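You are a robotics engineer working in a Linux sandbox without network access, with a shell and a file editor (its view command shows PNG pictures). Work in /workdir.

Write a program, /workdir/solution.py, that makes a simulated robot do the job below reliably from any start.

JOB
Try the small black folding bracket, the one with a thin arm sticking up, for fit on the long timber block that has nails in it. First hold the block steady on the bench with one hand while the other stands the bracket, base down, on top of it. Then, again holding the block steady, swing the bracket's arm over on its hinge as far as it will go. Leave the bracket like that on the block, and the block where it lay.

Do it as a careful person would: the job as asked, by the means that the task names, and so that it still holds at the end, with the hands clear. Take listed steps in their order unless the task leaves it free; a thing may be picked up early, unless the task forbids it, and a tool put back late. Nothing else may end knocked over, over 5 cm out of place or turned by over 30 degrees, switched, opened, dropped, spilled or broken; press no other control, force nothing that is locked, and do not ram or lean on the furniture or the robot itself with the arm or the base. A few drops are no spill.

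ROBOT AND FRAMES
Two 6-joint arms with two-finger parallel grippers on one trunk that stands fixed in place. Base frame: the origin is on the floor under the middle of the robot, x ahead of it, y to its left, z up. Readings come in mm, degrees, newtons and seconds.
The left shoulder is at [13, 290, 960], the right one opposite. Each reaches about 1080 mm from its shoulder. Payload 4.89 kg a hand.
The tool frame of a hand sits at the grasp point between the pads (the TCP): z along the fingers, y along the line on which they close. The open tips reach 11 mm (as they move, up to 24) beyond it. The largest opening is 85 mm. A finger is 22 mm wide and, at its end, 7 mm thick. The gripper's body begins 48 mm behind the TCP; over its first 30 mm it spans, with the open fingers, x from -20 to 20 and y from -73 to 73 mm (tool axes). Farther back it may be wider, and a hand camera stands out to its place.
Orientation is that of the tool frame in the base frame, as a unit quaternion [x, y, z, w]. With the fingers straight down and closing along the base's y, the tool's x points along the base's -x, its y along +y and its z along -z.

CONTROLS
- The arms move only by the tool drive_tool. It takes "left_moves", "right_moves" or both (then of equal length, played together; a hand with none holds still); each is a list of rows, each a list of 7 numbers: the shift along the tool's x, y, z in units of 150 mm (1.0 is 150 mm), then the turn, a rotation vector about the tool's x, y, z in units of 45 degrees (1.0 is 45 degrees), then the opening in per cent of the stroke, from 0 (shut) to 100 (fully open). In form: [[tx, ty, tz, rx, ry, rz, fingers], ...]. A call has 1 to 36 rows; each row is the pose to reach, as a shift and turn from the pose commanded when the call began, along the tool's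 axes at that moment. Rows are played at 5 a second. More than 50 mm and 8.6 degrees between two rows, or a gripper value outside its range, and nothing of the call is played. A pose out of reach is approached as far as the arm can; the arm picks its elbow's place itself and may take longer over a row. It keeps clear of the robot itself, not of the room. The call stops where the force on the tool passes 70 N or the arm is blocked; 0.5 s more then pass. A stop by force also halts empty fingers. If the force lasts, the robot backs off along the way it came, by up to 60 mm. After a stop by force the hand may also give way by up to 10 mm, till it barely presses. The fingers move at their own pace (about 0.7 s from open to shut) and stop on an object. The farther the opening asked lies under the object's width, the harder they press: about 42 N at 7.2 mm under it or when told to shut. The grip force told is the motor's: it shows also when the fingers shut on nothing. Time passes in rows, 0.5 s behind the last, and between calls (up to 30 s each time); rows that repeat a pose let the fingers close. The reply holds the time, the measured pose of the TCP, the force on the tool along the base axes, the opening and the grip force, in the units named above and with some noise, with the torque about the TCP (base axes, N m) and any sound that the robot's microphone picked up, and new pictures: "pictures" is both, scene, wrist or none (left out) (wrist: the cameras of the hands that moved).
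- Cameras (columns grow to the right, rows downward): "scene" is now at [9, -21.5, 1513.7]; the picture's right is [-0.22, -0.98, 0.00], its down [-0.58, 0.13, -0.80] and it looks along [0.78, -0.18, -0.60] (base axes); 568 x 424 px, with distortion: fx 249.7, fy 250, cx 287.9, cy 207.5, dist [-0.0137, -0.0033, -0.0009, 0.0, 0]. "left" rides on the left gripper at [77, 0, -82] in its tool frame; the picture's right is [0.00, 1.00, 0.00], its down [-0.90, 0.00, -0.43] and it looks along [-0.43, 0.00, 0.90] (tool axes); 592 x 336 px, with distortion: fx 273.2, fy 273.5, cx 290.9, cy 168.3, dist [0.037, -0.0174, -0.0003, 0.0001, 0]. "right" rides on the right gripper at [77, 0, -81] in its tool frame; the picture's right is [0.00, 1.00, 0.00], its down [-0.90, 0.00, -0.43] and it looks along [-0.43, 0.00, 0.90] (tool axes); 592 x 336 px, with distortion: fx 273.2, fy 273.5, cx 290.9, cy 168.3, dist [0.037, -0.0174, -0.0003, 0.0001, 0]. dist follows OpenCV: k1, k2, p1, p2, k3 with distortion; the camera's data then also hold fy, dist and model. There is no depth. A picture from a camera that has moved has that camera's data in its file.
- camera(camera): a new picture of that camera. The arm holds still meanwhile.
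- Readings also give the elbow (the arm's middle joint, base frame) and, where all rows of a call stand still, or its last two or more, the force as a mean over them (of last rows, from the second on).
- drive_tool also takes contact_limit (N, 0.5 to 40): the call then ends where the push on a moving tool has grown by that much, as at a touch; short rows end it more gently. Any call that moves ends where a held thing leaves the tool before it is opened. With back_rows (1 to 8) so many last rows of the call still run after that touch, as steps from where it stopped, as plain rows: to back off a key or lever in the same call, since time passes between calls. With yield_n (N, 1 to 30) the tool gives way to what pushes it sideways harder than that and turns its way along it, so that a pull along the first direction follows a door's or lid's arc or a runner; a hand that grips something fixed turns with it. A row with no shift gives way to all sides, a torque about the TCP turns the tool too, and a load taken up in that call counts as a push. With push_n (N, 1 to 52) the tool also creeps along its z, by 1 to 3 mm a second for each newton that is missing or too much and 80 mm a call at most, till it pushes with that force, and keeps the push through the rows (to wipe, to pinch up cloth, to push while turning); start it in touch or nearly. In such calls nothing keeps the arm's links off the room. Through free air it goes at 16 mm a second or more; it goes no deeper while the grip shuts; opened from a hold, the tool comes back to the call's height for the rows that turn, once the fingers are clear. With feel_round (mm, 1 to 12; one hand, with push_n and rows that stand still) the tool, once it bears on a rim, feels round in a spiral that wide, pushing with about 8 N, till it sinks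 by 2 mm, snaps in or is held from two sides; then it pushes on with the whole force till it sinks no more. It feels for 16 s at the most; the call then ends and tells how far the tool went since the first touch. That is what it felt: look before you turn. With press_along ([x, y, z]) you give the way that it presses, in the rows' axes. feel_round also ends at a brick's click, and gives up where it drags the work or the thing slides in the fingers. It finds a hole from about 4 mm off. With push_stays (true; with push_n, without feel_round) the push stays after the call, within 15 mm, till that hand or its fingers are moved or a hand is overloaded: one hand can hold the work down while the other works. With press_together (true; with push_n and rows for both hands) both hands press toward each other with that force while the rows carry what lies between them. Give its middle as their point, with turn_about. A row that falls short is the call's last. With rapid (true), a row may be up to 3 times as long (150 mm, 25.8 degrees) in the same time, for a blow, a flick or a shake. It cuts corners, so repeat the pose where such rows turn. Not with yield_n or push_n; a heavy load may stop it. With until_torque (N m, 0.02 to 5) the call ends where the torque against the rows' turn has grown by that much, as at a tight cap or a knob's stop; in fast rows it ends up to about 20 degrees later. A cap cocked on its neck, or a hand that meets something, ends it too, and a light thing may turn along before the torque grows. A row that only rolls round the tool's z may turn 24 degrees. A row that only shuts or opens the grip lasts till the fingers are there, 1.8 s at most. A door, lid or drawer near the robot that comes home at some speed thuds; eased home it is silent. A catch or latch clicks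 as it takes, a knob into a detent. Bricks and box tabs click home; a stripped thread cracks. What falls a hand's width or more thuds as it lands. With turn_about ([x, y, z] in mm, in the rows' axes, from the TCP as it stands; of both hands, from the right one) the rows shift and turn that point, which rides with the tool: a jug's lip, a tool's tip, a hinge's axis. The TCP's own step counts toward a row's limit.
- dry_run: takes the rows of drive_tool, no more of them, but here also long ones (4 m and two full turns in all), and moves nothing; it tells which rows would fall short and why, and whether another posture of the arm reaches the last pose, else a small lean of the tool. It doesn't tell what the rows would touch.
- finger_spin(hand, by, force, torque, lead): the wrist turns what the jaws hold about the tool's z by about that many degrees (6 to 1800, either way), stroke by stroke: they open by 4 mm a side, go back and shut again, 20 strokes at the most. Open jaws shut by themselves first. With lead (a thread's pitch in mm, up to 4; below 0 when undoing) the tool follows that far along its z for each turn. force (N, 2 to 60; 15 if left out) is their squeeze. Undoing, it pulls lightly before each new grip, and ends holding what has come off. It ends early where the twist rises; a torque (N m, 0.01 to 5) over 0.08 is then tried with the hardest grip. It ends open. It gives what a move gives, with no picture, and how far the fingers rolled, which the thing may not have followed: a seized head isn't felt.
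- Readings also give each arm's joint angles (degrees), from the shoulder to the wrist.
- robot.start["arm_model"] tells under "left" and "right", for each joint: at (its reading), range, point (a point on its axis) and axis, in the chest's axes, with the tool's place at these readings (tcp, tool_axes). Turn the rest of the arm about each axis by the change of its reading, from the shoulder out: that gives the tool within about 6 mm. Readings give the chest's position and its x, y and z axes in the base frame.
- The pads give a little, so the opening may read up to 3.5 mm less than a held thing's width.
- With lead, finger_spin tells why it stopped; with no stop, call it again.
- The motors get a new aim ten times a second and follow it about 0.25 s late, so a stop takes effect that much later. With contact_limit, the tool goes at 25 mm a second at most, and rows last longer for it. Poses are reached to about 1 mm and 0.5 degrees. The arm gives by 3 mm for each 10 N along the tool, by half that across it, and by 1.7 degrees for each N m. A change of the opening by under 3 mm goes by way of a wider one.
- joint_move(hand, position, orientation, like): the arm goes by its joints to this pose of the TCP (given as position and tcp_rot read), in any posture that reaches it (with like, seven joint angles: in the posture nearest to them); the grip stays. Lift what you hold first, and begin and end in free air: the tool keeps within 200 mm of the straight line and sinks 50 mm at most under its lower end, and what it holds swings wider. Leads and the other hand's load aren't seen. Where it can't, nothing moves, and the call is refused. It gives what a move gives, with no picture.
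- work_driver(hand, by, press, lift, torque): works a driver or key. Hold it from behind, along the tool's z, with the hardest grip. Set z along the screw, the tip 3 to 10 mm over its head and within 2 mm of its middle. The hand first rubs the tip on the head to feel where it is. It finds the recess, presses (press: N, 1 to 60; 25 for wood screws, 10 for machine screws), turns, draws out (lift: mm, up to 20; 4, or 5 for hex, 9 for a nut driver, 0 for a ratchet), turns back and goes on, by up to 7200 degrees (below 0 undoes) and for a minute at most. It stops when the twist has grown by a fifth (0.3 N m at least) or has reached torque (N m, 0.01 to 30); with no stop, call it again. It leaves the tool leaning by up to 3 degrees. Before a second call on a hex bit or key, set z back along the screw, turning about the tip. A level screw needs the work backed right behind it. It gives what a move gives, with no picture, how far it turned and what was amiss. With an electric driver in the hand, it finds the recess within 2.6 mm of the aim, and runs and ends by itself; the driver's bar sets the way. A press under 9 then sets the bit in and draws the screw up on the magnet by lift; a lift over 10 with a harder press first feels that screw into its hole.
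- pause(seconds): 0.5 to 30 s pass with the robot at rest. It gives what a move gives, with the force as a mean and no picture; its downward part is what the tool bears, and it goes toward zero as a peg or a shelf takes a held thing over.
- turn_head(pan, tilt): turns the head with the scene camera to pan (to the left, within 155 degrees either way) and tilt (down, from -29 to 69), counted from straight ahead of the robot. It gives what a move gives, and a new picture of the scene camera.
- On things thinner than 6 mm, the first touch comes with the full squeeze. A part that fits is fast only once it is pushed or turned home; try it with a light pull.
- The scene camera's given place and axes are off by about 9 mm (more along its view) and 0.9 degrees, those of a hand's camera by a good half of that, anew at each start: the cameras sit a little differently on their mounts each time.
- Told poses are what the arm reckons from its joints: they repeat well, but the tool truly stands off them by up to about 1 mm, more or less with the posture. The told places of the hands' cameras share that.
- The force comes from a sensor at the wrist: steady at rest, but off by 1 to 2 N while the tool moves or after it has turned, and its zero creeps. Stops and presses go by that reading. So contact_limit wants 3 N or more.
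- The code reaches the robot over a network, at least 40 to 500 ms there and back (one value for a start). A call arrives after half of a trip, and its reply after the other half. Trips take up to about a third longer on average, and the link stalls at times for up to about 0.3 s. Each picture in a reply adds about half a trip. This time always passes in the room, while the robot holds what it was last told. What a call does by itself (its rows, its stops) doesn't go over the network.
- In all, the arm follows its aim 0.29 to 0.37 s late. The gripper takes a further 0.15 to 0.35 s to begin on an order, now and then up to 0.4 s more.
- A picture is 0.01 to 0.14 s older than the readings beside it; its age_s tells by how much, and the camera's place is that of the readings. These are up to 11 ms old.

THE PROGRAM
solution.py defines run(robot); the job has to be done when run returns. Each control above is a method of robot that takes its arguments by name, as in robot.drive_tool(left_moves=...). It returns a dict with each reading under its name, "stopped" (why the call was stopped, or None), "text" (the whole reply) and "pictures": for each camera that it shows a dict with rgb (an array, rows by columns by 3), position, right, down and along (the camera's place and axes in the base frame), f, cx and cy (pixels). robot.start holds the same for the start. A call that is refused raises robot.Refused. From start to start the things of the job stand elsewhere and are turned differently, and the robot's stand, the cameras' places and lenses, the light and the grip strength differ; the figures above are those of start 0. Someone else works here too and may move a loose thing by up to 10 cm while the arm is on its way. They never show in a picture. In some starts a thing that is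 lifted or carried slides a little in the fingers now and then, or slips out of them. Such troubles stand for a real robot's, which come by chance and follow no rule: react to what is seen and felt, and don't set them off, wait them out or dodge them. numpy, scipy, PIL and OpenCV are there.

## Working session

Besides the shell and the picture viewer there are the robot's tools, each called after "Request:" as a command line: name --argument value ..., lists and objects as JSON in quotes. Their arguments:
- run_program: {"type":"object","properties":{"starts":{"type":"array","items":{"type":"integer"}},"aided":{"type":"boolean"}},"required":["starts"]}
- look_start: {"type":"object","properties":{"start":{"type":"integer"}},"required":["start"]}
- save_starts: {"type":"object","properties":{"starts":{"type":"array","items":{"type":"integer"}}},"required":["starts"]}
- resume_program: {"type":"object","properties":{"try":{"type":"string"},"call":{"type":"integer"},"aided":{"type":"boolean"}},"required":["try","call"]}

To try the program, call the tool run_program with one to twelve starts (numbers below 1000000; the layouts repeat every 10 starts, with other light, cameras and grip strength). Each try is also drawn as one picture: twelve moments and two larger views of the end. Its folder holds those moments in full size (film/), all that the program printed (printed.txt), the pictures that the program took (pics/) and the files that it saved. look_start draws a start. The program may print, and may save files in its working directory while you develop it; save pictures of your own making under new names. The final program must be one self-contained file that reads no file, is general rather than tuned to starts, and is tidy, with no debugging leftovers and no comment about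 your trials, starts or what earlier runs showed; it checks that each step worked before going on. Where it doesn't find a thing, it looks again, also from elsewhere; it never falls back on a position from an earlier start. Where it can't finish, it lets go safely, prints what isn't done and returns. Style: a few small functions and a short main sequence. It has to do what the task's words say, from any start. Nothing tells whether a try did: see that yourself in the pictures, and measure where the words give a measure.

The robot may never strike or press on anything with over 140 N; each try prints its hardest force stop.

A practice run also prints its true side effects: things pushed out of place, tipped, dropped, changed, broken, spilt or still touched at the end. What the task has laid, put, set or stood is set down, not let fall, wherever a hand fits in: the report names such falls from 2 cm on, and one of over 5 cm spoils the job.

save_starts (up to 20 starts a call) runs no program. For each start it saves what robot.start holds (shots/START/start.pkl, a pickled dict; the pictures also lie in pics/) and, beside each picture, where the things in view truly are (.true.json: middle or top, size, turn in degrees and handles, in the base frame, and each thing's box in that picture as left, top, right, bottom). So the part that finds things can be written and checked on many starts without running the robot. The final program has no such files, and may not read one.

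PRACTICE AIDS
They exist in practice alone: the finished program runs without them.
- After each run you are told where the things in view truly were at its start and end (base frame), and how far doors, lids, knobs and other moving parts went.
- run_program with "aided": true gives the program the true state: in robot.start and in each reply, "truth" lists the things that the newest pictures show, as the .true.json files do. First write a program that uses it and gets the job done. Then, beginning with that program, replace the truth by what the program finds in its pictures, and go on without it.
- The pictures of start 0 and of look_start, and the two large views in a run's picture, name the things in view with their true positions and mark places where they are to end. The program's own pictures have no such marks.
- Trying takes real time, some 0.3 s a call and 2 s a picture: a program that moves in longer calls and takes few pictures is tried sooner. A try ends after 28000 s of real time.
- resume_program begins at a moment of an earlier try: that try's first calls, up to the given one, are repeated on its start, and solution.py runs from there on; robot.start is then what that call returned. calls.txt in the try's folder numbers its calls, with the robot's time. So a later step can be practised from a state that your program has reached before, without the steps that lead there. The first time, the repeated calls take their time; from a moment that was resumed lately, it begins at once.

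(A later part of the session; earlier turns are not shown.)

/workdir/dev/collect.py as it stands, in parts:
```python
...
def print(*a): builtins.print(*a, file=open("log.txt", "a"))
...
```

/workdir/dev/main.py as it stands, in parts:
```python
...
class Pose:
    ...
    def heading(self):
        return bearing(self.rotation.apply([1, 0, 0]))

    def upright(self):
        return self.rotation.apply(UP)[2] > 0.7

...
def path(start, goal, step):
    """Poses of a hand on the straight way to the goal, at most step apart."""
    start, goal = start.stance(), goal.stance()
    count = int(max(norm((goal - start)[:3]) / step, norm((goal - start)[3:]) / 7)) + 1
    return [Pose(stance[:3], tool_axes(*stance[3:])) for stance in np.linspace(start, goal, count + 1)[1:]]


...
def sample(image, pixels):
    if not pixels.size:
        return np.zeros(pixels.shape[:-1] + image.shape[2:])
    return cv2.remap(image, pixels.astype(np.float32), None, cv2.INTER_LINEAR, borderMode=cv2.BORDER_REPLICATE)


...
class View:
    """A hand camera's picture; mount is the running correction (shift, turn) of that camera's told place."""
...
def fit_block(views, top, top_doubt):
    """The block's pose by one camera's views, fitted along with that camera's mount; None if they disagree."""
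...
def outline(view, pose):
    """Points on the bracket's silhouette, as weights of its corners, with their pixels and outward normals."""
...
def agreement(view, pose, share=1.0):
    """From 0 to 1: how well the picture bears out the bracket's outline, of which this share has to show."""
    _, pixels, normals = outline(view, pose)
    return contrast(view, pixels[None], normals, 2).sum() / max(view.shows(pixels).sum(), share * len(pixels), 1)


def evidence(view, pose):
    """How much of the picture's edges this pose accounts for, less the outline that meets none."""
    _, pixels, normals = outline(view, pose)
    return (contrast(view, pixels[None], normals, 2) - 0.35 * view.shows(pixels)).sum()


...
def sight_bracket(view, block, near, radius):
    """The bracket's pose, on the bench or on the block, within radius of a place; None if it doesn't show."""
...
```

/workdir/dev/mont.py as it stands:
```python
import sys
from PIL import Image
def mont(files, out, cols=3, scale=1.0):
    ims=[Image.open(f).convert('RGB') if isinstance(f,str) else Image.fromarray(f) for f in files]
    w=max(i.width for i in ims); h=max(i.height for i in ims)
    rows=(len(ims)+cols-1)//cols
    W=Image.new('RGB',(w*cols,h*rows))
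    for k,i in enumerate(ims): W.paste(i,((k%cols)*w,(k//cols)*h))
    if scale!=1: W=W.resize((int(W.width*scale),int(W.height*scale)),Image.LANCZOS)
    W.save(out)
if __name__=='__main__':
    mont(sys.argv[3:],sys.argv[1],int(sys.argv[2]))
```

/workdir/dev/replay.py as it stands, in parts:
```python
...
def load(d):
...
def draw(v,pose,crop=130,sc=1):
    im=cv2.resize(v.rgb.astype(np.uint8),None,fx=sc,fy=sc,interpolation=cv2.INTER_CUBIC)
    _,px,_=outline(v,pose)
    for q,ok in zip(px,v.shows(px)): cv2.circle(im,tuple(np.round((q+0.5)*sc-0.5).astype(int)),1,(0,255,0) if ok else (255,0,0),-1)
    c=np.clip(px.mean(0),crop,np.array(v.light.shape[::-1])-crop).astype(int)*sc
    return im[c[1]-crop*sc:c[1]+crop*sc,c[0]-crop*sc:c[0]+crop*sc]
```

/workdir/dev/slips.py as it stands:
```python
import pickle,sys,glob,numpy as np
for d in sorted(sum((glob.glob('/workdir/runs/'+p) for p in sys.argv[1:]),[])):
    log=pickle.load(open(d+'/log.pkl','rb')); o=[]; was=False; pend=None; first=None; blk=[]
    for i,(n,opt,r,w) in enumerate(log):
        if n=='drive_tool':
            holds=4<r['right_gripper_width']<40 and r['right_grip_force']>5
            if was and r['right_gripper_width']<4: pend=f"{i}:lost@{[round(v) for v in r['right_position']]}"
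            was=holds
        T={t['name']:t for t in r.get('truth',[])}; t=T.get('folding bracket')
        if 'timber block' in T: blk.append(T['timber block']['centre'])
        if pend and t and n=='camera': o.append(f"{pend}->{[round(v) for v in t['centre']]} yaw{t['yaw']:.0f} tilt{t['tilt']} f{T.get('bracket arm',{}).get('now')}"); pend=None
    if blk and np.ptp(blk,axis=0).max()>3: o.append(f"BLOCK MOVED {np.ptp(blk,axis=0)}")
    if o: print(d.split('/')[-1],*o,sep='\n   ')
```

Request:
run_program --starts '[3100,3211,3322,3433,3544,3655,3766,3877,3988,4099]' --aided false

```text
start 3100: the program ran to its end; ended at 238 s after 109 calls; force stops 0; side effects: none; picture: runs/031_start3100/film.png
truly, at the start (base frame, mm): timber block middle [642.0, 71.0, 975.0], turned -73.0 degrees; folding bracket middle [637.0, -175.0, 958.0], turned 112.0 degrees; bracket arm middle [645.0, -195.0, 995.0], turned to 0.0 degrees (shut 0.0, open 55.0); started nail middle [613.0, 167.0, 1017.0], slid to 0.0 (shut 0.0, open 28.0); beech dowel middle [639.0, 81.0, 1010.0], slid to 0.0 (shut 0.0, open 25.0); rusty nail middle [668.0, -15.0, 998.0], slid to 0.0 (shut 0.0, open 30.0)
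truly, at the end (base frame, mm): timber block middle [642.0, 71.0, 975.0], turned -73.0 degrees; folding bracket middle [651.0, 26.0, 1028.0], turned 62.0 degrees; bracket arm middle [650.0, 25.0, 1035.0], turned to 55.0 degrees (shut 0.0, open 55.0); started nail middle [612.0, 166.0, 1017.0], slid to 0.0 (shut 0.0, open 28.0); beech dowel middle [639.0, 80.0, 1010.0], slid to 0.0 (shut 0.0, open 25.0); rusty nail middle [668.0, -15.0, 998.0], slid to -0.0 (shut 0.0, open 30.0); orange flat screwdriver middle [880.0, 48.0, 953.0], turned -86.0 degrees; broad plastic scraper middle [876.0, 248.0, 942.0], turned -87.0 degrees; shaft handwheel middle [1000.0, 97.0, 1019.0], turned to -0.0 degrees (shut 0.0, open 360.0)
truly, parts that move: bracket arm turns from 0 (shut) to 55 (open) degrees: 0 at the start, 0 to 55 on the way, 55 at the end; started nail slides from 0 (shut) to 28 (open) mm: 0 at the start, 0 to 0 on the way, 0 at the end; beech dowel slides from 0 (shut) to 25 (open) mm: 0 at the start, 0 to 0 on the way, 0 at the end; rusty nail slides from 0 (shut) to 30 (open) mm: 0 at the start, 0 to 0 on the way, -0 at the end; shaft handwheel turns from 0 (shut) to 360 (open) degrees: -0 at the start, -0 to -0 on the way, -0 at the end; socket cap screw turns from 0 (shut) to 360 (open) degrees: 0 at the start, 0 to 0 on the way, 0 at the end; gearbox cover slides from -1 (shut) to 1 (open) mm: 0 at the start, 0 to 0 on the way, 0 at the end; filler pipe turns from 0 (shut) to 180 (open) degrees: 0 at the start, 0 to 0 on the way, 0 at the end
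The bracket slipped out of the fingers.
The bracket lies on its side.
The bracket lies on its side.
The bracket lies on its side.

start 3211: the program ran to its end; ended at 86 s after 50 calls; force stops 0; side effects: none; picture: runs/031_start3211/film.png
truly, at the start (base frame, mm): timber block middle [719.0, 83.0, 975.0], turned -95.0 degrees; folding bracket middle [806.0, -144.0, 958.0], turned -116.0 degrees; bracket arm middle [815.0, -124.0, 995.0], turned to 0.0 degrees (shut 0.0, open 55.0); rusty nail middle [712.0, -7.0, 998.0], slid to 0.0 (shut 0.0, open 30.0); beech dowel middle [720.0, 93.0, 1010.0], slid to 0.0 (shut 0.0, open 25.0); started nail middle [727.0, 183.0, 1017.0], slid to 0.0 (shut 0.0, open 28.0)
truly, at the end (base frame, mm): timber block middle [719.0, 83.0, 975.0], turned -95.0 degrees; folding bracket middle [720.0, 48.0, 1028.0], turned -140.0 degrees; bracket arm middle [721.0, 49.0, 1035.0], turned to 55.0 degrees (shut 0.0, open 55.0); started nail middle [727.0, 183.0, 1017.0], slid to 0.0 (shut 0.0, open 28.0); beech dowel middle [720.0, 93.0, 1010.0], slid to 0.0 (shut 0.0, open 25.0); broad plastic scraper middle [926.0, 247.0, 942.0], turned -87.0 degrees; orange flat screwdriver middle [930.0, 48.0, 953.0], turned -86.0 degrees; shaft handwheel middle [1050.0, 97.0, 1019.0], turned to -0.0 degrees (shut 0.0, open 360.0)
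truly, parts that move: bracket arm turns from 0 (shut) to 55 (open) degrees: 0 at the start, 0 to 55 on the way, 55 at the end; rusty nail slides from 0 (shut) to 30 (open) mm: 0 at the start, 0 to 0 on the way, 0 at the end; beech dowel slides from 0 (shut) to 25 (open) mm: 0 at the start, 0 to 0 on the way, 0 at the end; started nail slides from 0 (shut) to 28 (open) mm: 0 at the start, 0 to 0 on the way, 0 at the end; shaft handwheel turns from 0 (shut) to 360 (open) degrees: -0 at the start, -0 to -0 on the way, -0 at the end; gearbox cover slides from -1 (shut) to 1 (open) mm: 0 at the start, 0 to 0 on the way, 0 at the end; hex cover bolt turns from 0 (shut) to 180 (open) degrees: 0 at the start, 0 to 0 on the way, 0 at the end; socket cap screw turns from 0 (shut) to 360 (open) degrees: 0 at the start, 0 to 0 on the way, 0 at the end

start 3322: the program ran to its end; ended at 97 s after 50 calls; force stops 0; side effects: none; picture: runs/031_start3322/film.png
truly, at the start (base frame, mm): timber block middle [636.0, 166.0, 975.0], turned 101.0 degrees; folding bracket middle [703.0, -189.0, 958.0], turned -56.0 degrees; bracket arm middle [690.0, -171.0, 995.0], turned to 0.0 degrees (shut 0.0, open 55.0); beech dowel middle [638.0, 156.0, 1010.0], slid to 0.0 (shut 0.0, open 25.0); rusty nail middle [619.0, 254.0, 998.0], slid to 0.0 (shut 0.0, open 30.0); started nail middle [654.0, 68.0, 1017.0], slid to 0.0 (shut 0.0, open 28.0); black combination spanner middle [826.0, -184.0, 942.0], turned -84.0 degrees
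truly, at the end (base frame, mm): timber block middle [636.0, 166.0, 975.0], turned 101.0 degrees; folding bracket middle [642.0, 105.0, 1028.0], turned 56.0 degrees; bracket arm middle [642.0, 104.0, 1035.0], turned to 55.0 degrees (shut 0.0, open 55.0); rusty nail middle [620.0, 254.0, 998.0], slid to -0.0 (shut 0.0, open 30.0); beech dowel middle [638.0, 156.0, 1010.0], slid to -0.0 (shut 0.0, open 25.0); started nail middle [654.0, 68.0, 1017.0], slid to 0.0 (shut 0.0, open 28.0); broad plastic scraper middle [826.0, 247.0, 942.0], turned -87.0 degrees; orange flat screwdriver middle [830.0, 48.0, 953.0], turned -86.0 degrees; shaft handwheel middle [950.0, 97.0, 1019.0], turned to -0.0 degrees (shut 0.0, open 360.0); socket cap screw middle [898.0, -246.0, 1037.0], turned to 0.0 degrees (shut 0.0, open 360.0)
truly, parts that move: bracket arm turns from 0 (shut) to 55 (open) degrees: 0 at the start, 0 to 55 on the way, 55 at the end; beech dowel slides from 0 (shut) to 25 (open) mm: 0 at the start, 0 to 0 on the way, -0 at the end; rusty nail slides from 0 (shut) to 30 (open) mm: 0 at the start, 0 to 0 on the way, -0 at the end; started nail slides from 0 (shut) to 28 (open) mm: 0 at the start, 0 to 0 on the way, 0 at the end; shaft handwheel turns from 0 (shut) to 360 (open) degrees: -0 at the start, -0 to -0 on the way, -0 at the end; gearbox cover slides from -1 (shut) to 1 (open) mm: 0 at the start, 0 to 0 on the way, 0 at the end; hex cover bolt turns from 0 (shut) to 180 (open) degrees: 0 at the start, 0 to 0 on the way, 0 at the end; socket cap screw turns from 0 (shut) to 360 (open) degrees: 0 at the start, 0 to 0 on the way, 0 at the end

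start 3433: the program ran to its end; ended at 88 s after 50 calls; force stops 0; side effects: none; picture: runs/031_start3433/film.png
truly, at the start (base frame, mm): timber block middle [745.0, 36.0, 975.0], turned 91.0 degrees; folding bracket middle [653.0, -283.0, 958.0], turned 32.0 degrees; bracket arm middle [635.0, -295.0, 995.0], turned to 0.0 degrees (shut 0.0, open 55.0); started nail middle [746.0, -64.0, 1017.0], slid to 0.0 (shut 0.0, open 28.0); beech dowel middle [745.0, 26.0, 1010.0], slid to 0.0 (shut 0.0, open 25.0)
truly, at the end (base frame, mm): timber block middle [745.0, 36.0, 975.0], turned 91.0 degrees; folding bracket middle [742.0, -26.0, 1028.0], turned 46.0 degrees; bracket arm middle [741.0, -27.0, 1035.0], turned to 55.0 degrees (shut 0.0, open 55.0); rusty nail middle [744.0, 126.0, 998.0], slid to 0.0 (shut 0.0, open 30.0); beech dowel middle [745.0, 26.0, 1010.0], slid to 0.0 (shut 0.0, open 25.0); started nail middle [746.0, -64.0, 1017.0], slid to -0.0 (shut 0.0, open 28.0); broad plastic scraper middle [876.0, 198.0, 942.0], turned -87.0 degrees; orange flat screwdriver middle [880.0, -2.0, 953.0], turned -86.0 degrees; shaft handwheel middle [1000.0, 47.0, 1019.0], turned to -0.0 degrees (shut 0.0, open 360.0); hex cover bolt middle [946.0, -182.0, 1037.0], turned to 0.0 degrees (shut 0.0, open 180.0)
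truly, parts that move: bracket arm turns from 0 (shut) to 55 (open) degrees: 0 at the start, 0 to 55 on the way, 55 at the end; started nail slides from 0 (shut) to 28 (open) mm: 0 at the start, 0 to 0 on the way, -0 at the end; beech dowel slides from 0 (shut) to 25 (open) mm: 0 at the start, 0 to 0 on the way, 0 at the end; rusty nail slides from 0 (shut) to 30 (open) mm: 0 at the start, 0 to 0 on the way, 0 at the end; shaft handwheel turns from 0 (shut) to 360 (open) degrees: -0 at the start, -0 to -0 on the way, -0 at the end; hex cover bolt turns from 0 (shut) to 180 (open) degrees: 0 at the start, 0 to 0 on the way, 0 at the end; gearbox cover slides from -1 (shut) to 1 (open) mm: 0 at the start, 0 to 0 on the way, 0 at the end; filler pipe turns from 0 (shut) to 180 (open) degrees: 0 at the start, 0 to 0 on the way, 0 at the end

start 3544: the program ran to its end; ended at 231 s after 115 calls; force stops 0; side effects: none; picture: runs/031_start3544/film.png
truly, at the start (base frame, mm): timber block middle [712.0, 244.0, 975.0], turned -81.0 degrees; folding bracket middle [781.0, -189.0, 958.0], turned 37.0 degrees; bracket arm middle [763.0, -202.0, 995.0], turned to 0.0 degrees (shut 0.0, open 55.0); beech dowel middle [711.0, 254.0, 1010.0], slid to 0.0 (shut 0.0, open 25.0); started nail middle [697.0, 343.0, 1017.0], slid to 0.0 (shut 0.0, open 28.0); rusty nail middle [726.0, 155.0, 998.0], slid to 0.0 (shut 0.0, open 30.0)
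truly, at the end (base frame, mm): timber block middle [712.0, 244.0, 975.0], turned -81.0 degrees; folding bracket middle [718.0, 206.0, 1028.0], turned -127.0 degrees; bracket arm middle [718.0, 207.0, 1035.0], turned to 55.0 degrees (shut 0.0, open 55.0); started nail middle [697.0, 343.0, 1017.0], slid to 0.0 (shut 0.0, open 28.0); beech dowel middle [711.0, 254.0, 1010.0], slid to 0.0 (shut 0.0, open 25.0); rusty nail middle [726.0, 155.0, 998.0], slid to 0.0 (shut 0.0, open 30.0); broad plastic scraper middle [876.0, 247.0, 942.0], turned -87.0 degrees; orange flat screwdriver middle [880.0, 48.0, 953.0], turned -86.0 degrees; microfibre cloth middle [1003.0, 497.0, 943.0], its own corners [[838.0, 666.0, 944.0], [835.0, 343.0, 943.0], [1158.0, 334.0, 944.0], [1161.0, 658.0, 943.0]], 100% lying open; shaft handwheel middle [1000.0, 97.0, 1019.0], turned to -0.0 degrees (shut 0.0, open 360.0)
truly, parts that move: bracket arm turns from 0 (shut) to 55 (open) degrees: 0 at the start, 0 to 55 on the way, 55 at the end; beech dowel slides from 0 (shut) to 25 (open) mm: 0 at the start, 0 to 0 on the way, 0 at the end; started nail slides from 0 (shut) to 28 (open) mm: 0 at the start, 0 to 0 on the way, 0 at the end; rusty nail slides from 0 (shut) to 30 (open) mm: 0 at the start, 0 to 0 on the way, 0 at the end; shaft handwheel turns from 0 (shut) to 360 (open) degrees: -0 at the start, -0 to -0 on the way, -0 at the end; hex cover bolt turns from 0 (shut) to 180 (open) degrees: 0 at the start, 0 to 0 on the way, 0 at the end; socket cap screw turns from 0 (shut) to 360 (open) degrees: 0 at the start, 0 to 0 on the way, 0 at the end; gearbox cover slides from -1 (shut) to 1 (open) mm: 0 at the start, 0 to 0 on the way, 0 at the end
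The bracket slipped out of the fingers.
The bracket slipped out of the fingers.
The bracket lies on its side.
The bracket lies on its side.

start 3655: the program ran to its end; ended at 173 s after 65 calls; force stops 0; side effects: none; picture: runs/031_start3655/film.png
truly, at the start (base frame, mm): timber block middle [633.0, 191.0, 975.0], turned 91.0 degrees; folding bracket middle [557.0, -285.0, 958.0], turned 69.0 degrees; bracket arm middle [549.0, -306.0, 995.0], turned to 0.0 degrees (shut 0.0, open 55.0); started nail middle [634.0, 91.0, 1017.0], slid to 0.0 (shut 0.0, open 28.0); beech dowel middle [633.0, 181.0, 1010.0], slid to 0.0 (shut 0.0, open 25.0); rusty nail middle [632.0, 281.0, 998.0], slid to 0.0 (shut 0.0, open 30.0)
truly, at the end (base frame, mm): timber block middle [633.0, 191.0, 975.0], turned 90.0 degrees; folding bracket middle [628.0, 129.0, 1028.0], turned 46.0 degrees; bracket arm middle [627.0, 128.0, 1035.0], turned to 55.0 degrees (shut 0.0, open 55.0); rusty nail middle [633.0, 281.0, 998.0], slid to 0.0 (shut 0.0, open 30.0); beech dowel middle [633.0, 181.0, 1010.0], slid to 0.0 (shut 0.0, open 25.0); started nail middle [634.0, 91.0, 1017.0], slid to 0.0 (shut 0.0, open 28.0); broad plastic scraper middle [826.0, 248.0, 942.0], turned -87.0 degrees; orange flat screwdriver middle [830.0, 48.0, 953.0], turned -86.0 degrees; shaft handwheel middle [950.0, 97.0, 1019.0], turned to -0.0 degrees (shut 0.0, open 360.0); socket cap screw middle [898.0, -246.0, 1037.0], turned to 0.0 degrees (shut 0.0, open 360.0); microfibre cloth middle [953.0, 497.0, 943.0], its own corners [[787.0, 666.0, 944.0], [785.0, 343.0, 943.0], [1108.0, 334.0, 944.0], [1110.0, 658.0, 943.0]], 100% lying open
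truly, parts that move: bracket arm turns from 0 (shut) to 55 (open) degrees: 0 at the start, 0 to 55 on the way, 55 at the end; started nail slides from 0 (shut) to 28 (open) mm: 0 at the start, 0 to 0 on the way, 0 at the end; beech dowel slides from 0 (shut) to 25 (open) mm: 0 at the start, 0 to 0 on the way, 0 at the end; rusty nail slides from 0 (shut) to 30 (open) mm: 0 at the start, 0 to 0 on the way, 0 at the end; socket cap screw turns from 0 (shut) to 360 (open) degrees: 0 at the start, 0 to 0 on the way, 0 at the end; shaft handwheel turns from 0 (shut) to 360 (open) degrees: -0 at the start, -0 to -0 on the way, -0 at the end; hex cover bolt turns from 0 (shut) to 180 (open) degrees: 0 at the start, 0 to 0 on the way, 0 at the end; split pin slides from 0 (shut) to 26 (open) mm: -0 at the start, -0 to -0 on the way, -0 at the end
The bracket slipped out of the fingers.

start 3766: the program ran to its end; ended at 97 s after 51 calls; force stops 0; side effects: none; picture: runs/031_start3766/film.png
truly, at the start (base frame, mm): timber block middle [666.0, 222.0, 975.0], turned -65.0 degrees; folding bracket middle [633.0, -78.0, 958.0], turned 131.0 degrees; bracket arm middle [648.0, -94.0, 995.0], turned to 0.0 degrees (shut 0.0, open 55.0); beech dowel middle [662.0, 231.0, 1010.0], slid to 0.0 (shut 0.0, open 25.0); rusty nail middle [705.0, 141.0, 998.0], slid to 0.0 (shut 0.0, open 30.0)
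truly, at the end (base frame, mm): timber block middle [666.0, 222.0, 975.0], turned -65.0 degrees; folding bracket middle [686.0, 192.0, 1028.0], turned -109.0 degrees; bracket arm middle [687.0, 193.0, 1035.0], turned to 55.0 degrees (shut 0.0, open 55.0); started nail middle [624.0, 312.0, 1017.0], slid to 0.0 (shut 0.0, open 28.0); beech dowel middle [662.0, 231.0, 1010.0], slid to 0.0 (shut 0.0, open 25.0); rusty nail middle [705.0, 141.0, 998.0], slid to 0.0 (shut 0.0, open 30.0); broad plastic scraper middle [826.0, 247.0, 942.0], turned -87.0 degrees; orange flat screwdriver middle [830.0, 48.0, 953.0], turned -86.0 degrees; socket cap screw middle [898.0, -246.0, 1037.0], turned to 0.0 degrees (shut 0.0, open 360.0)
truly, parts that move: bracket arm turns from 0 (shut) to 55 (open) degrees: 0 at the start, 0 to 55 on the way, 55 at the end; beech dowel slides from 0 (shut) to 25 (open) mm: 0 at the start, 0 to 0 on the way, 0 at the end; rusty nail slides from 0 (shut) to 30 (open) mm: 0 at the start, 0 to 0 on the way, 0 at the end; started nail slides from 0 (shut) to 28 (open) mm: 0 at the start, 0 to 0 on the way, 0 at the end; socket cap screw turns from 0 (shut) to 360 (open) degrees: 0 at the start, 0 to 0 on the way, 0 at the end; shaft handwheel turns from 0 (shut) to 360 (open) degrees: -0 at the start, -0 to -0 on the way, -0 at the end; gearbox cover slides from -1 (shut) to 1 (open) mm: 0 at the start, 0 to 0 on the way, 0 at the end; hex cover bolt turns from 0 (shut) to 180 (open) degrees: 0 at the start, 0 to 0 on the way, 0 at the end

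start 3877: the program ran to its end; ended at 83 s after 50 calls; force stops 0; side effects: none; picture: runs/031_start3877/film.png
truly, at the start (base frame, mm): timber block middle [694.0, 121.0, 975.0], turned -59.0 degrees; folding bracket middle [714.0, -401.0, 958.0], turned -123.0 degrees; bracket arm middle [726.0, -383.0, 995.0], turned to 0.0 degrees (shut 0.0, open 55.0); beech dowel middle [689.0, 129.0, 1010.0], slid to 0.0 (shut 0.0, open 25.0); rusty nail middle [740.0, 43.0, 998.0], slid to 0.0 (shut 0.0, open 30.0)
truly, at the end (base frame, mm): timber block middle [694.0, 121.0, 975.0], turned -59.0 degrees; folding bracket middle [717.0, 93.0, 1028.0], turned -104.0 degrees; bracket arm middle [717.0, 94.0, 1035.0], turned to 55.0 degrees (shut 0.0, open 55.0); started nail middle [643.0, 207.0, 1017.0], slid to -0.0 (shut 0.0, open 28.0); beech dowel middle [689.0, 129.0, 1010.0], slid to 0.0 (shut 0.0, open 25.0); broad plastic scraper middle [876.0, 197.0, 942.0], turned -87.0 degrees; orange flat screwdriver middle [880.0, -2.0, 953.0], turned -86.0 degrees
truly, parts that move: bracket arm turns from 0 (shut) to 55 (open) degrees: 0 at the start, 0 to 55 on the way, 55 at the end; beech dowel slides from 0 (shut) to 25 (open) mm: 0 at the start, 0 to 0 on the way, 0 at the end; rusty nail slides from 0 (shut) to 30 (open) mm: 0 at the start, 0 to 0 on the way, -0 at the end; started nail slides from 0 (shut) to 28 (open) mm: 0 at the start, 0 to 0 on the way, -0 at the end; shaft handwheel turns from 0 (shut) to 360 (open) degrees: -0 at the start, -0 to -0 on the way, -0 at the end; gearbox cover slides from -1 (shut) to 1 (open) mm: 0 at the start, 0 to 0 on the way, 0 at the end; filler pipe turns from 0 (shut) to 180 (open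) degrees: 0 at the start, 0 to 0 on the way, 0 at the end; socket cap screw turns from 0 (shut) to 360 (open) degrees: 0 at the start, 0 to 0 on the way, 0 at the end

start 3988: the program ran to its end; ended at 216 s after 89 calls; force stops 0; side effects: fold bracket tipped; fold bracket on the floor; fold bracket was dropped, not set down; picture: runs/031_start3988/film.png
truly, at the start (base frame, mm): timber block middle [701.0, 261.0, 975.0], turned 62.0 degrees; folding bracket middle [636.0, -355.0, 958.0], turned -87.0 degrees; bracket arm middle [635.0, -333.0, 995.0], turned to 0.0 degrees (shut 0.0, open 55.0); started nail middle [653.0, 173.0, 1017.0], slid to 0.0 (shut 0.0, open 28.0); beech dowel middle [696.0, 252.0, 1010.0], slid to 0.0 (shut 0.0, open 25.0)
truly, at the end (base frame, mm): timber block middle [701.0, 261.0, 975.0], turned 61.0 degrees; folding bracket middle [407.0, -411.0, 16.0], turned 131.0 degrees; bracket arm middle [443.0, -401.0, 16.0], turned to 8.8 degrees (shut 0.0, open 55.0); rusty nail middle [744.0, 340.0, 998.0], slid to 0.0 (shut 0.0, open 30.0); beech dowel middle [696.0, 253.0, 1010.0], slid to 0.0 (shut 0.0, open 25.0); started nail middle [653.0, 173.0, 1017.0], slid to 0.0 (shut 0.0, open 28.0); broad plastic scraper middle [876.0, 198.0, 942.0], turned -87.0 degrees; microfibre cloth middle [1003.0, 447.0, 943.0], its own corners [[837.0, 616.0, 944.0], [835.0, 293.0, 943.0], [1158.0, 284.0, 944.0], [1160.0, 608.0, 943.0]], 100% lying open; orange flat screwdriver middle [880.0, -2.0, 953.0], turned -86.0 degrees; shaft handwheel middle [1000.0, 47.0, 1019.0], turned to -0.0 degrees (shut 0.0, open 360.0)
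truly, parts that move: bracket arm turns from 0 (shut) to 55 (open) degrees: 0 at the start, 0 to 9.4 on the way, 8.8 at the end; started nail slides from 0 (shut) to 28 (open) mm: 0 at the start, 0 to 0 on the way, 0 at the end; beech dowel slides from 0 (shut) to 25 (open) mm: 0 at the start, 0 to 0 on the way, 0 at the end; rusty nail slides from 0 (shut) to 30 (open) mm: 0 at the start, 0 to 0 on the way, 0 at the end; shaft handwheel turns from 0 (shut) to 360 (open) degrees: -0 at the start, -0 to -0 on the way, -0 at the end; socket cap screw turns from 0 (shut) to 360 (open) degrees: 0 at the start, 0 to 0 on the way, 0 at the end; hex cover bolt turns from 0 (shut) to 180 (open) degrees: 0 at the start, 0 to 0 on the way, 0 at the end; gearbox cover slides from -1 (shut) to 1 (open) mm: 0 at the start, 0 to 0 on the way, 0 at the end
The bracket slipped out of the fingers.
The bracket slipped out of the fingers.
The bracket lies on its side.
Not done: the bracket lies out of reach, so it is neither on the block nor folded

start 4099: the program ran to its end; ended at 81 s after 50 calls; force stops 0; side effects: none; picture: runs/031_start4099/film.png
truly, at the start (base frame, mm): timber block middle [711.0, 98.0, 975.0], turned 105.0 degrees; folding bracket middle [741.0, -139.0, 958.0], turned 45.0 degrees; bracket arm middle [726.0, -155.0, 995.0], turned to 0.0 degrees (shut 0.0, open 55.0); started nail middle [737.0, 1.0, 1017.0], slid to 0.0 (shut 0.0, open 28.0); beech dowel middle [714.0, 88.0, 1010.0], slid to 0.0 (shut 0.0, open 25.0)
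truly, at the end (base frame, mm): timber block middle [711.0, 98.0, 975.0], turned 105.0 degrees; folding bracket middle [721.0, 38.0, 1028.0], turned 61.0 degrees; bracket arm middle [721.0, 37.0, 1035.0], turned to 55.0 degrees (shut 0.0, open 55.0); rusty nail middle [688.0, 185.0, 998.0], slid to 0.0 (shut 0.0, open 30.0); beech dowel middle [714.0, 88.0, 1010.0], slid to 0.0 (shut 0.0, open 25.0); started nail middle [737.0, 1.0, 1017.0], slid to 0.0 (shut 0.0, open 28.0); broad plastic scraper middle [926.0, 197.0, 942.0], turned -87.0 degrees; orange flat screwdriver middle [930.0, -2.0, 953.0], turned -86.0 degrees
truly, parts that move: bracket arm turns from 0 (shut) to 55 (open) degrees: 0 at the start, 0 to 55 on the way, 55 at the end; started nail slides from 0 (shut) to 28 (open) mm: 0 at the start, 0 to 0 on the way, 0 at the end; beech dowel slides from 0 (shut) to 25 (open) mm: 0 at the start, 0 to 0 on the way, 0 at the end; rusty nail slides from 0 (shut) to 30 (open) mm: 0 at the start, 0 to 0 on the way, 0 at the end; shaft handwheel turns from 0 (shut) to 360 (open) degrees: -0 at the start, -0 to -0 on the way, -0 at the end; gearbox cover slides from -1 (shut) to 1 (open) mm: 0 at the start, 0 to 0 on the way, 0 at the end; hex cover bolt turns from 0 (shut) to 180 (open) degrees: 0 at the start, 0 to 0 on the way, 0 at the end; socket cap screw turns from 0 (shut) to 360 (open) degrees: 0 at the start, 0 to 0 on the way, 0 at the end
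```

```bash
cd /workdir; ls runs/031_start3988 runs/031_start3988/pics | tr '\n' ' '; grep -v dry_run runs/031_start3988/calls.txt | sed -n 20,70p | tr '\n' ';'
```

```text
runs/031_start3988: calls.txt film film.png pics printed.txt solution.py  runs/031_start3988/pics: 000_left.json 000_left.png 000_right.json 000_right.png 000_scene.json 000_scene.png 003_left.json 003_left.png 006_left.json 006_left.png 008_left.json 008_left.png 010_left.json 010_left.png 017_right.json 017_right.png 019_right.json 019_right.png 022_right.json 022_right.png 024_right.json 024_right.png 027_right.json 027_right.png 030_right.json 030_right.png 033_right.json 033_right.png 040_right.json 040_right.png 043_right.json 043_right.png 046_right.json 046_right.png 049_right.json 049_right.png 056_right.json 056_right.png 059_right.json 059_right.png 062_right.json 062_right.png 20 30.9 s camera;21 62.0 s drive_tool;22 62.0 s camera;24 65.5 s drive_tool;25 65.6 s camera;26 69.7 s drive_tool;27 69.8 s camera;28 72.0 s drive_tool;29 73.9 s drive_tool;30 76.0 s drive_tool;31 77.3 s drive_tool;32 80.6 s drive_tool;33 80.7 s camera;34 105.4 s drive_tool;35 105.5 s camera;37 109.0 s drive_tool;38 109.1 s camera;39 112.9 s drive_tool;40 113.0 s camera;41 115.4 s drive_tool;42 117.5 s drive_tool;43 119.6 s drive_tool;44 120.7 s drive_tool;45 124.0 s drive_tool;46 124.1 s camera;47 153.4 s drive_tool;48 153.5 s camera;49 181.4 s drive_tool;50 181.5 s camera;87 211.6 s drive_tool;88 214.2 s drive_tool;89 215.7 s drive_tool;
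```

View /workdir/runs/031_start3988/film.png

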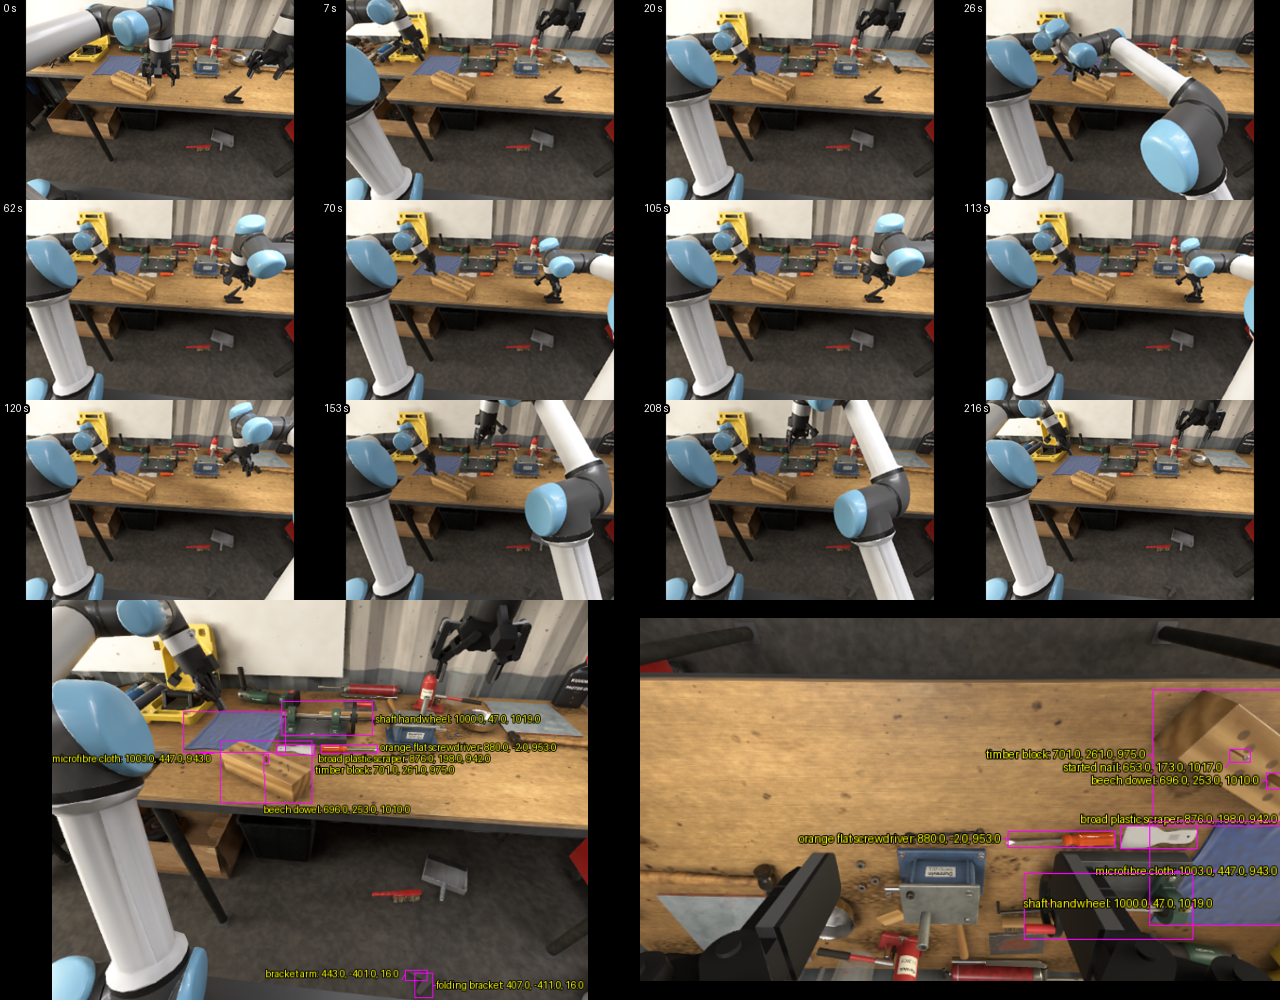

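View /workdir/runs/031_start3433/film.png

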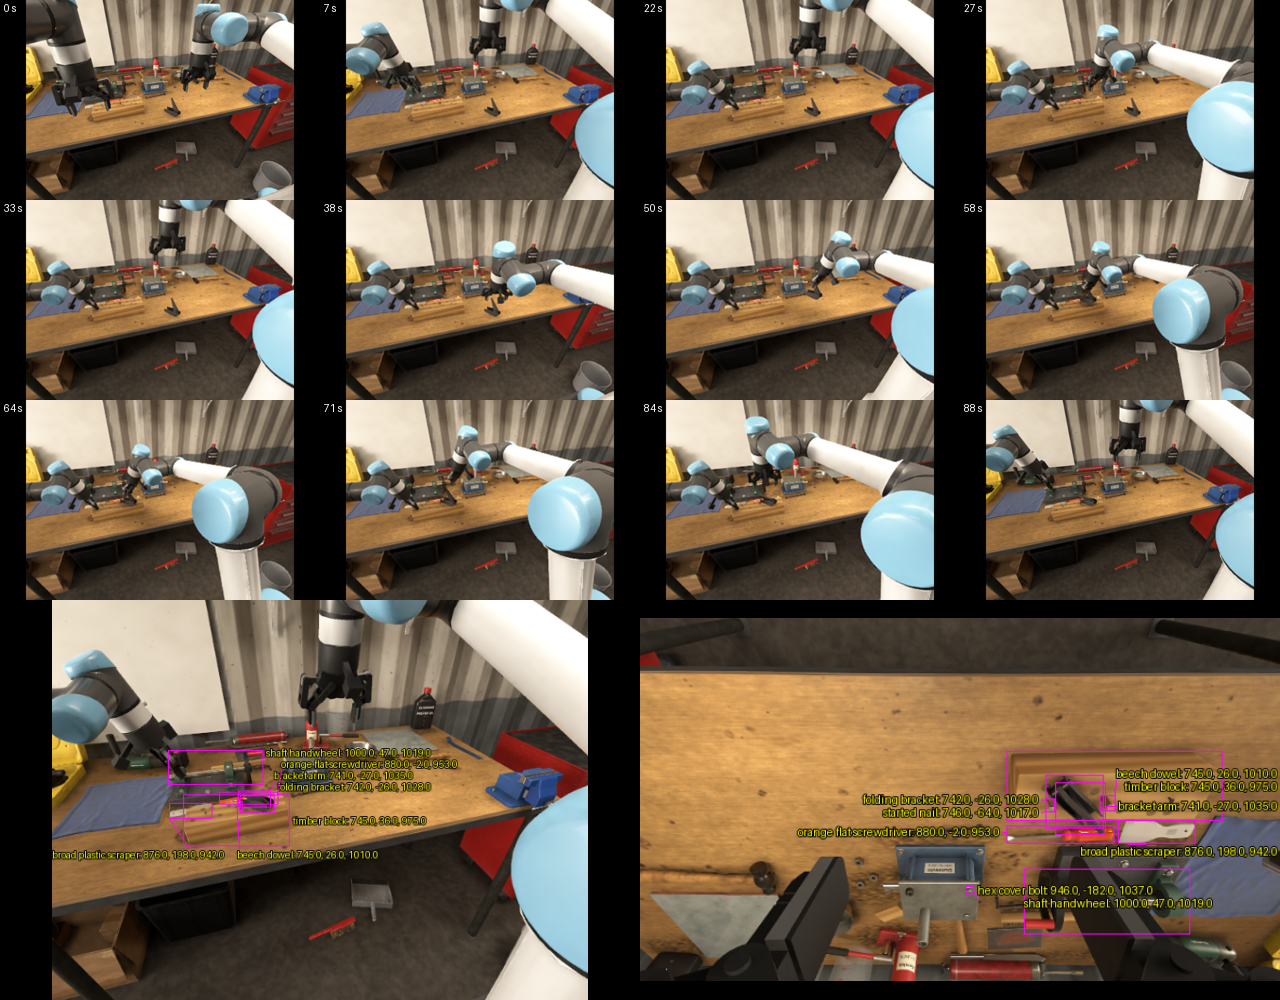

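```bash
cd /workdir; python3 - <<'E'
from PIL import Image
import numpy as np
d='/workdir/runs/031_start3988/pics/'
ims=[np.array(Image.open(d+f'{k:03d}_right.png').convert('RGB')) for k in (27,33,43,49,56,59,62,46)]
Image.fromarray(np.vstack([np.hstack(ims[i:i+2]) for i in range(0,8,2)])).save('m1.png')
E
cat runs/031_start3988/pics/062_right.json | head -c 900; echo; python3 dev/slips.py '0[12]*' 2>/dev/null | tail -40 | cut -c1-200
```

```text
{"position": [625.9, 16.8, 1304.9], "right": [-0.8522, 0.5232, -0.0005], "down": [0.4177, 0.681, 0.6015], "along": [0.3151, 0.5124, -0.7989], "f": 273.2, "cx": 290.9, "cy": 168.3, "fy": 273.5, "dist": [0.037, -0.0174, -0.0003, 0.0001, 0], "model": "radial", "age_s": 0.05}
010_start104
   28:lost@[769, -197, 1154]->[784, -187, 958] yaw37 tilt0 f7.2
   38:lost@[778, -190, 1150]->[786, -185, 958] yaw36 tilt0 f12.1
   63:lost@[734, 71, 1124]->[752, 158, 1026] yaw77 tilt90 f4.4
```

View /workdir/m1.png

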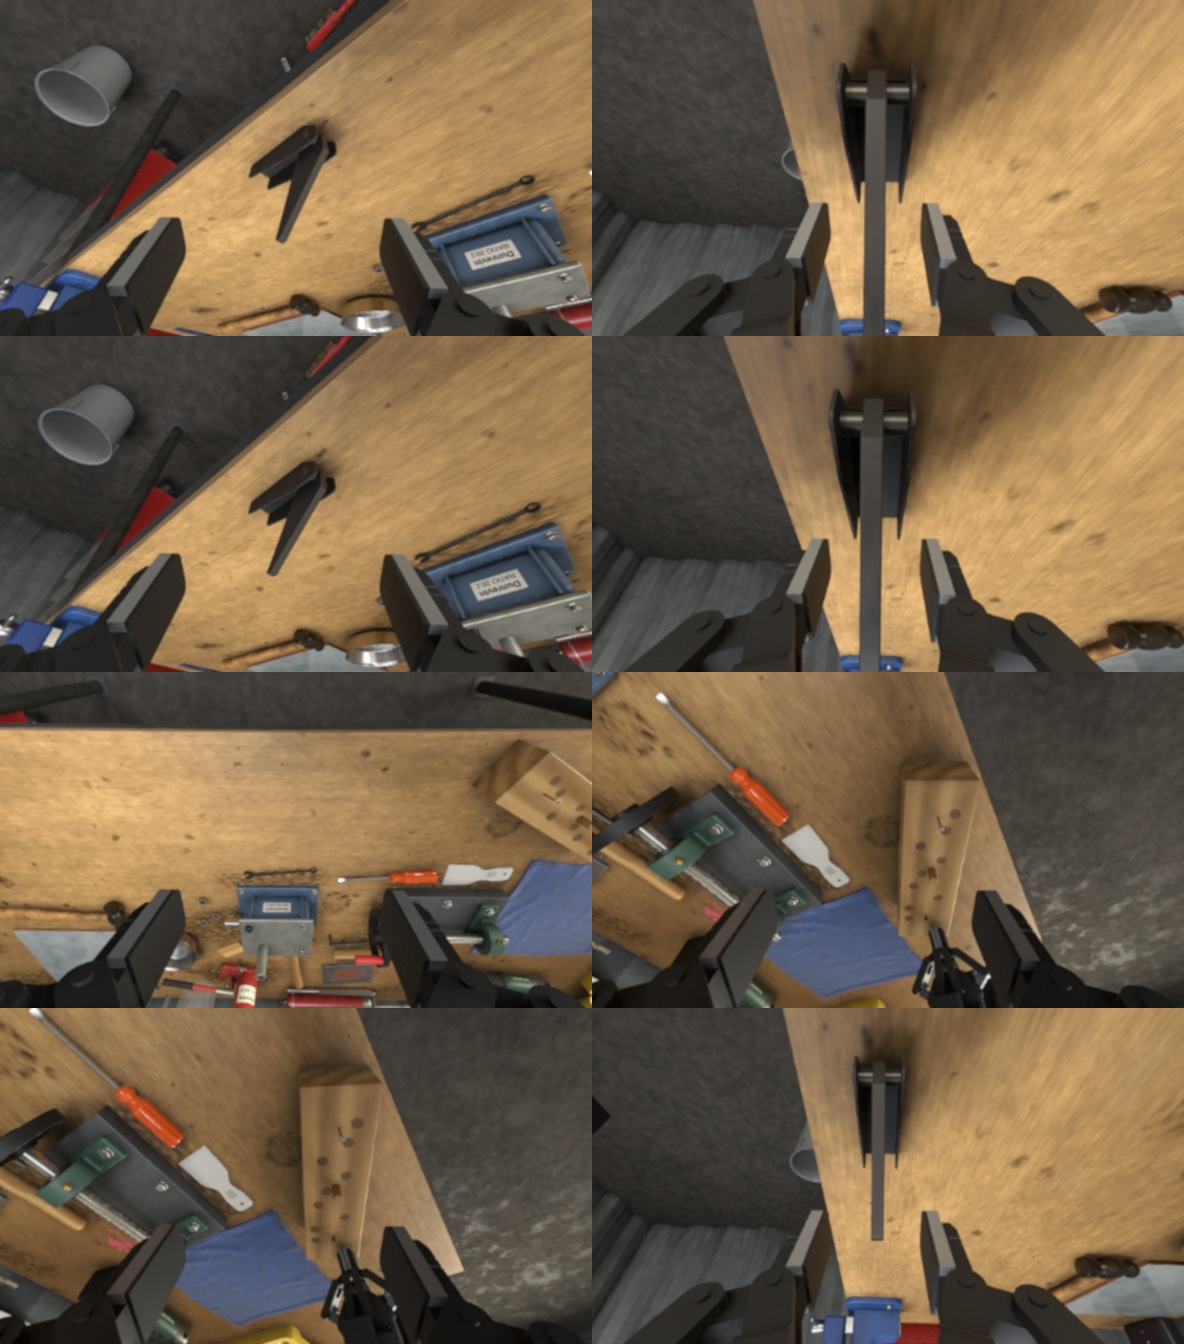

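```bash
cd /workdir; cat > /tmp/b.py <<'E'
import sys,glob,json; sys.path.insert(0,'/workdir/dev')
from replay import *
from PIL import Image
d='/workdir/runs/031_start3988/pics/'
mount=np.zeros(6)
def get(k):
    j=json.load(open(d+f'{k:03d}_right.json')); j={a:np.array(b) if isinstance(b,list) else b for a,b in j.items()}
    j['rgb']=np.array(Image.open(d+f'{k:03d}_right.png').convert('RGB')); return View(j,85,mount)
block=fit_block([get(k) for k in (17,19,22)],1010,0.7); print(block.origin)
far,view=get(59),get(62); sh=np.array([13,-290,960.])
g=sight_bracket(far,block,sh,1000); b=sight_bracket(view,block,g.origin,150)
ims=[]
for v,p in ((far,g),(view,b)):
    if not p: continue
    _,px,n=outline(v,p)
    inner=sample(v.rgb,px[None]-2*n)[0]
    print(np.round(p.origin),round(p.heading()),round(p.fold),p.upright(),round(agreement(v,p),2),round(evidence(v,p)),len(px),round(norm((p.origin-sh)[:2])),np.median(inner,0))
    ims.append(draw(v,p,100,3))
Image.fromarray(np.hstack(ims)).save('/workdir/m1.png')
E
python3 /tmp/b.py
```

```text
[ 700.88303987  261.31490089 1009.96157494]
[ 740.  426. 1026.] -97 65 False 0.8 29 64 1020 [38.835938 33.289062 25.061035]
[799. 500. 956.] -107 61 False 0.75 23 58 1114 [31.58789  26.38086  23.394531]
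```

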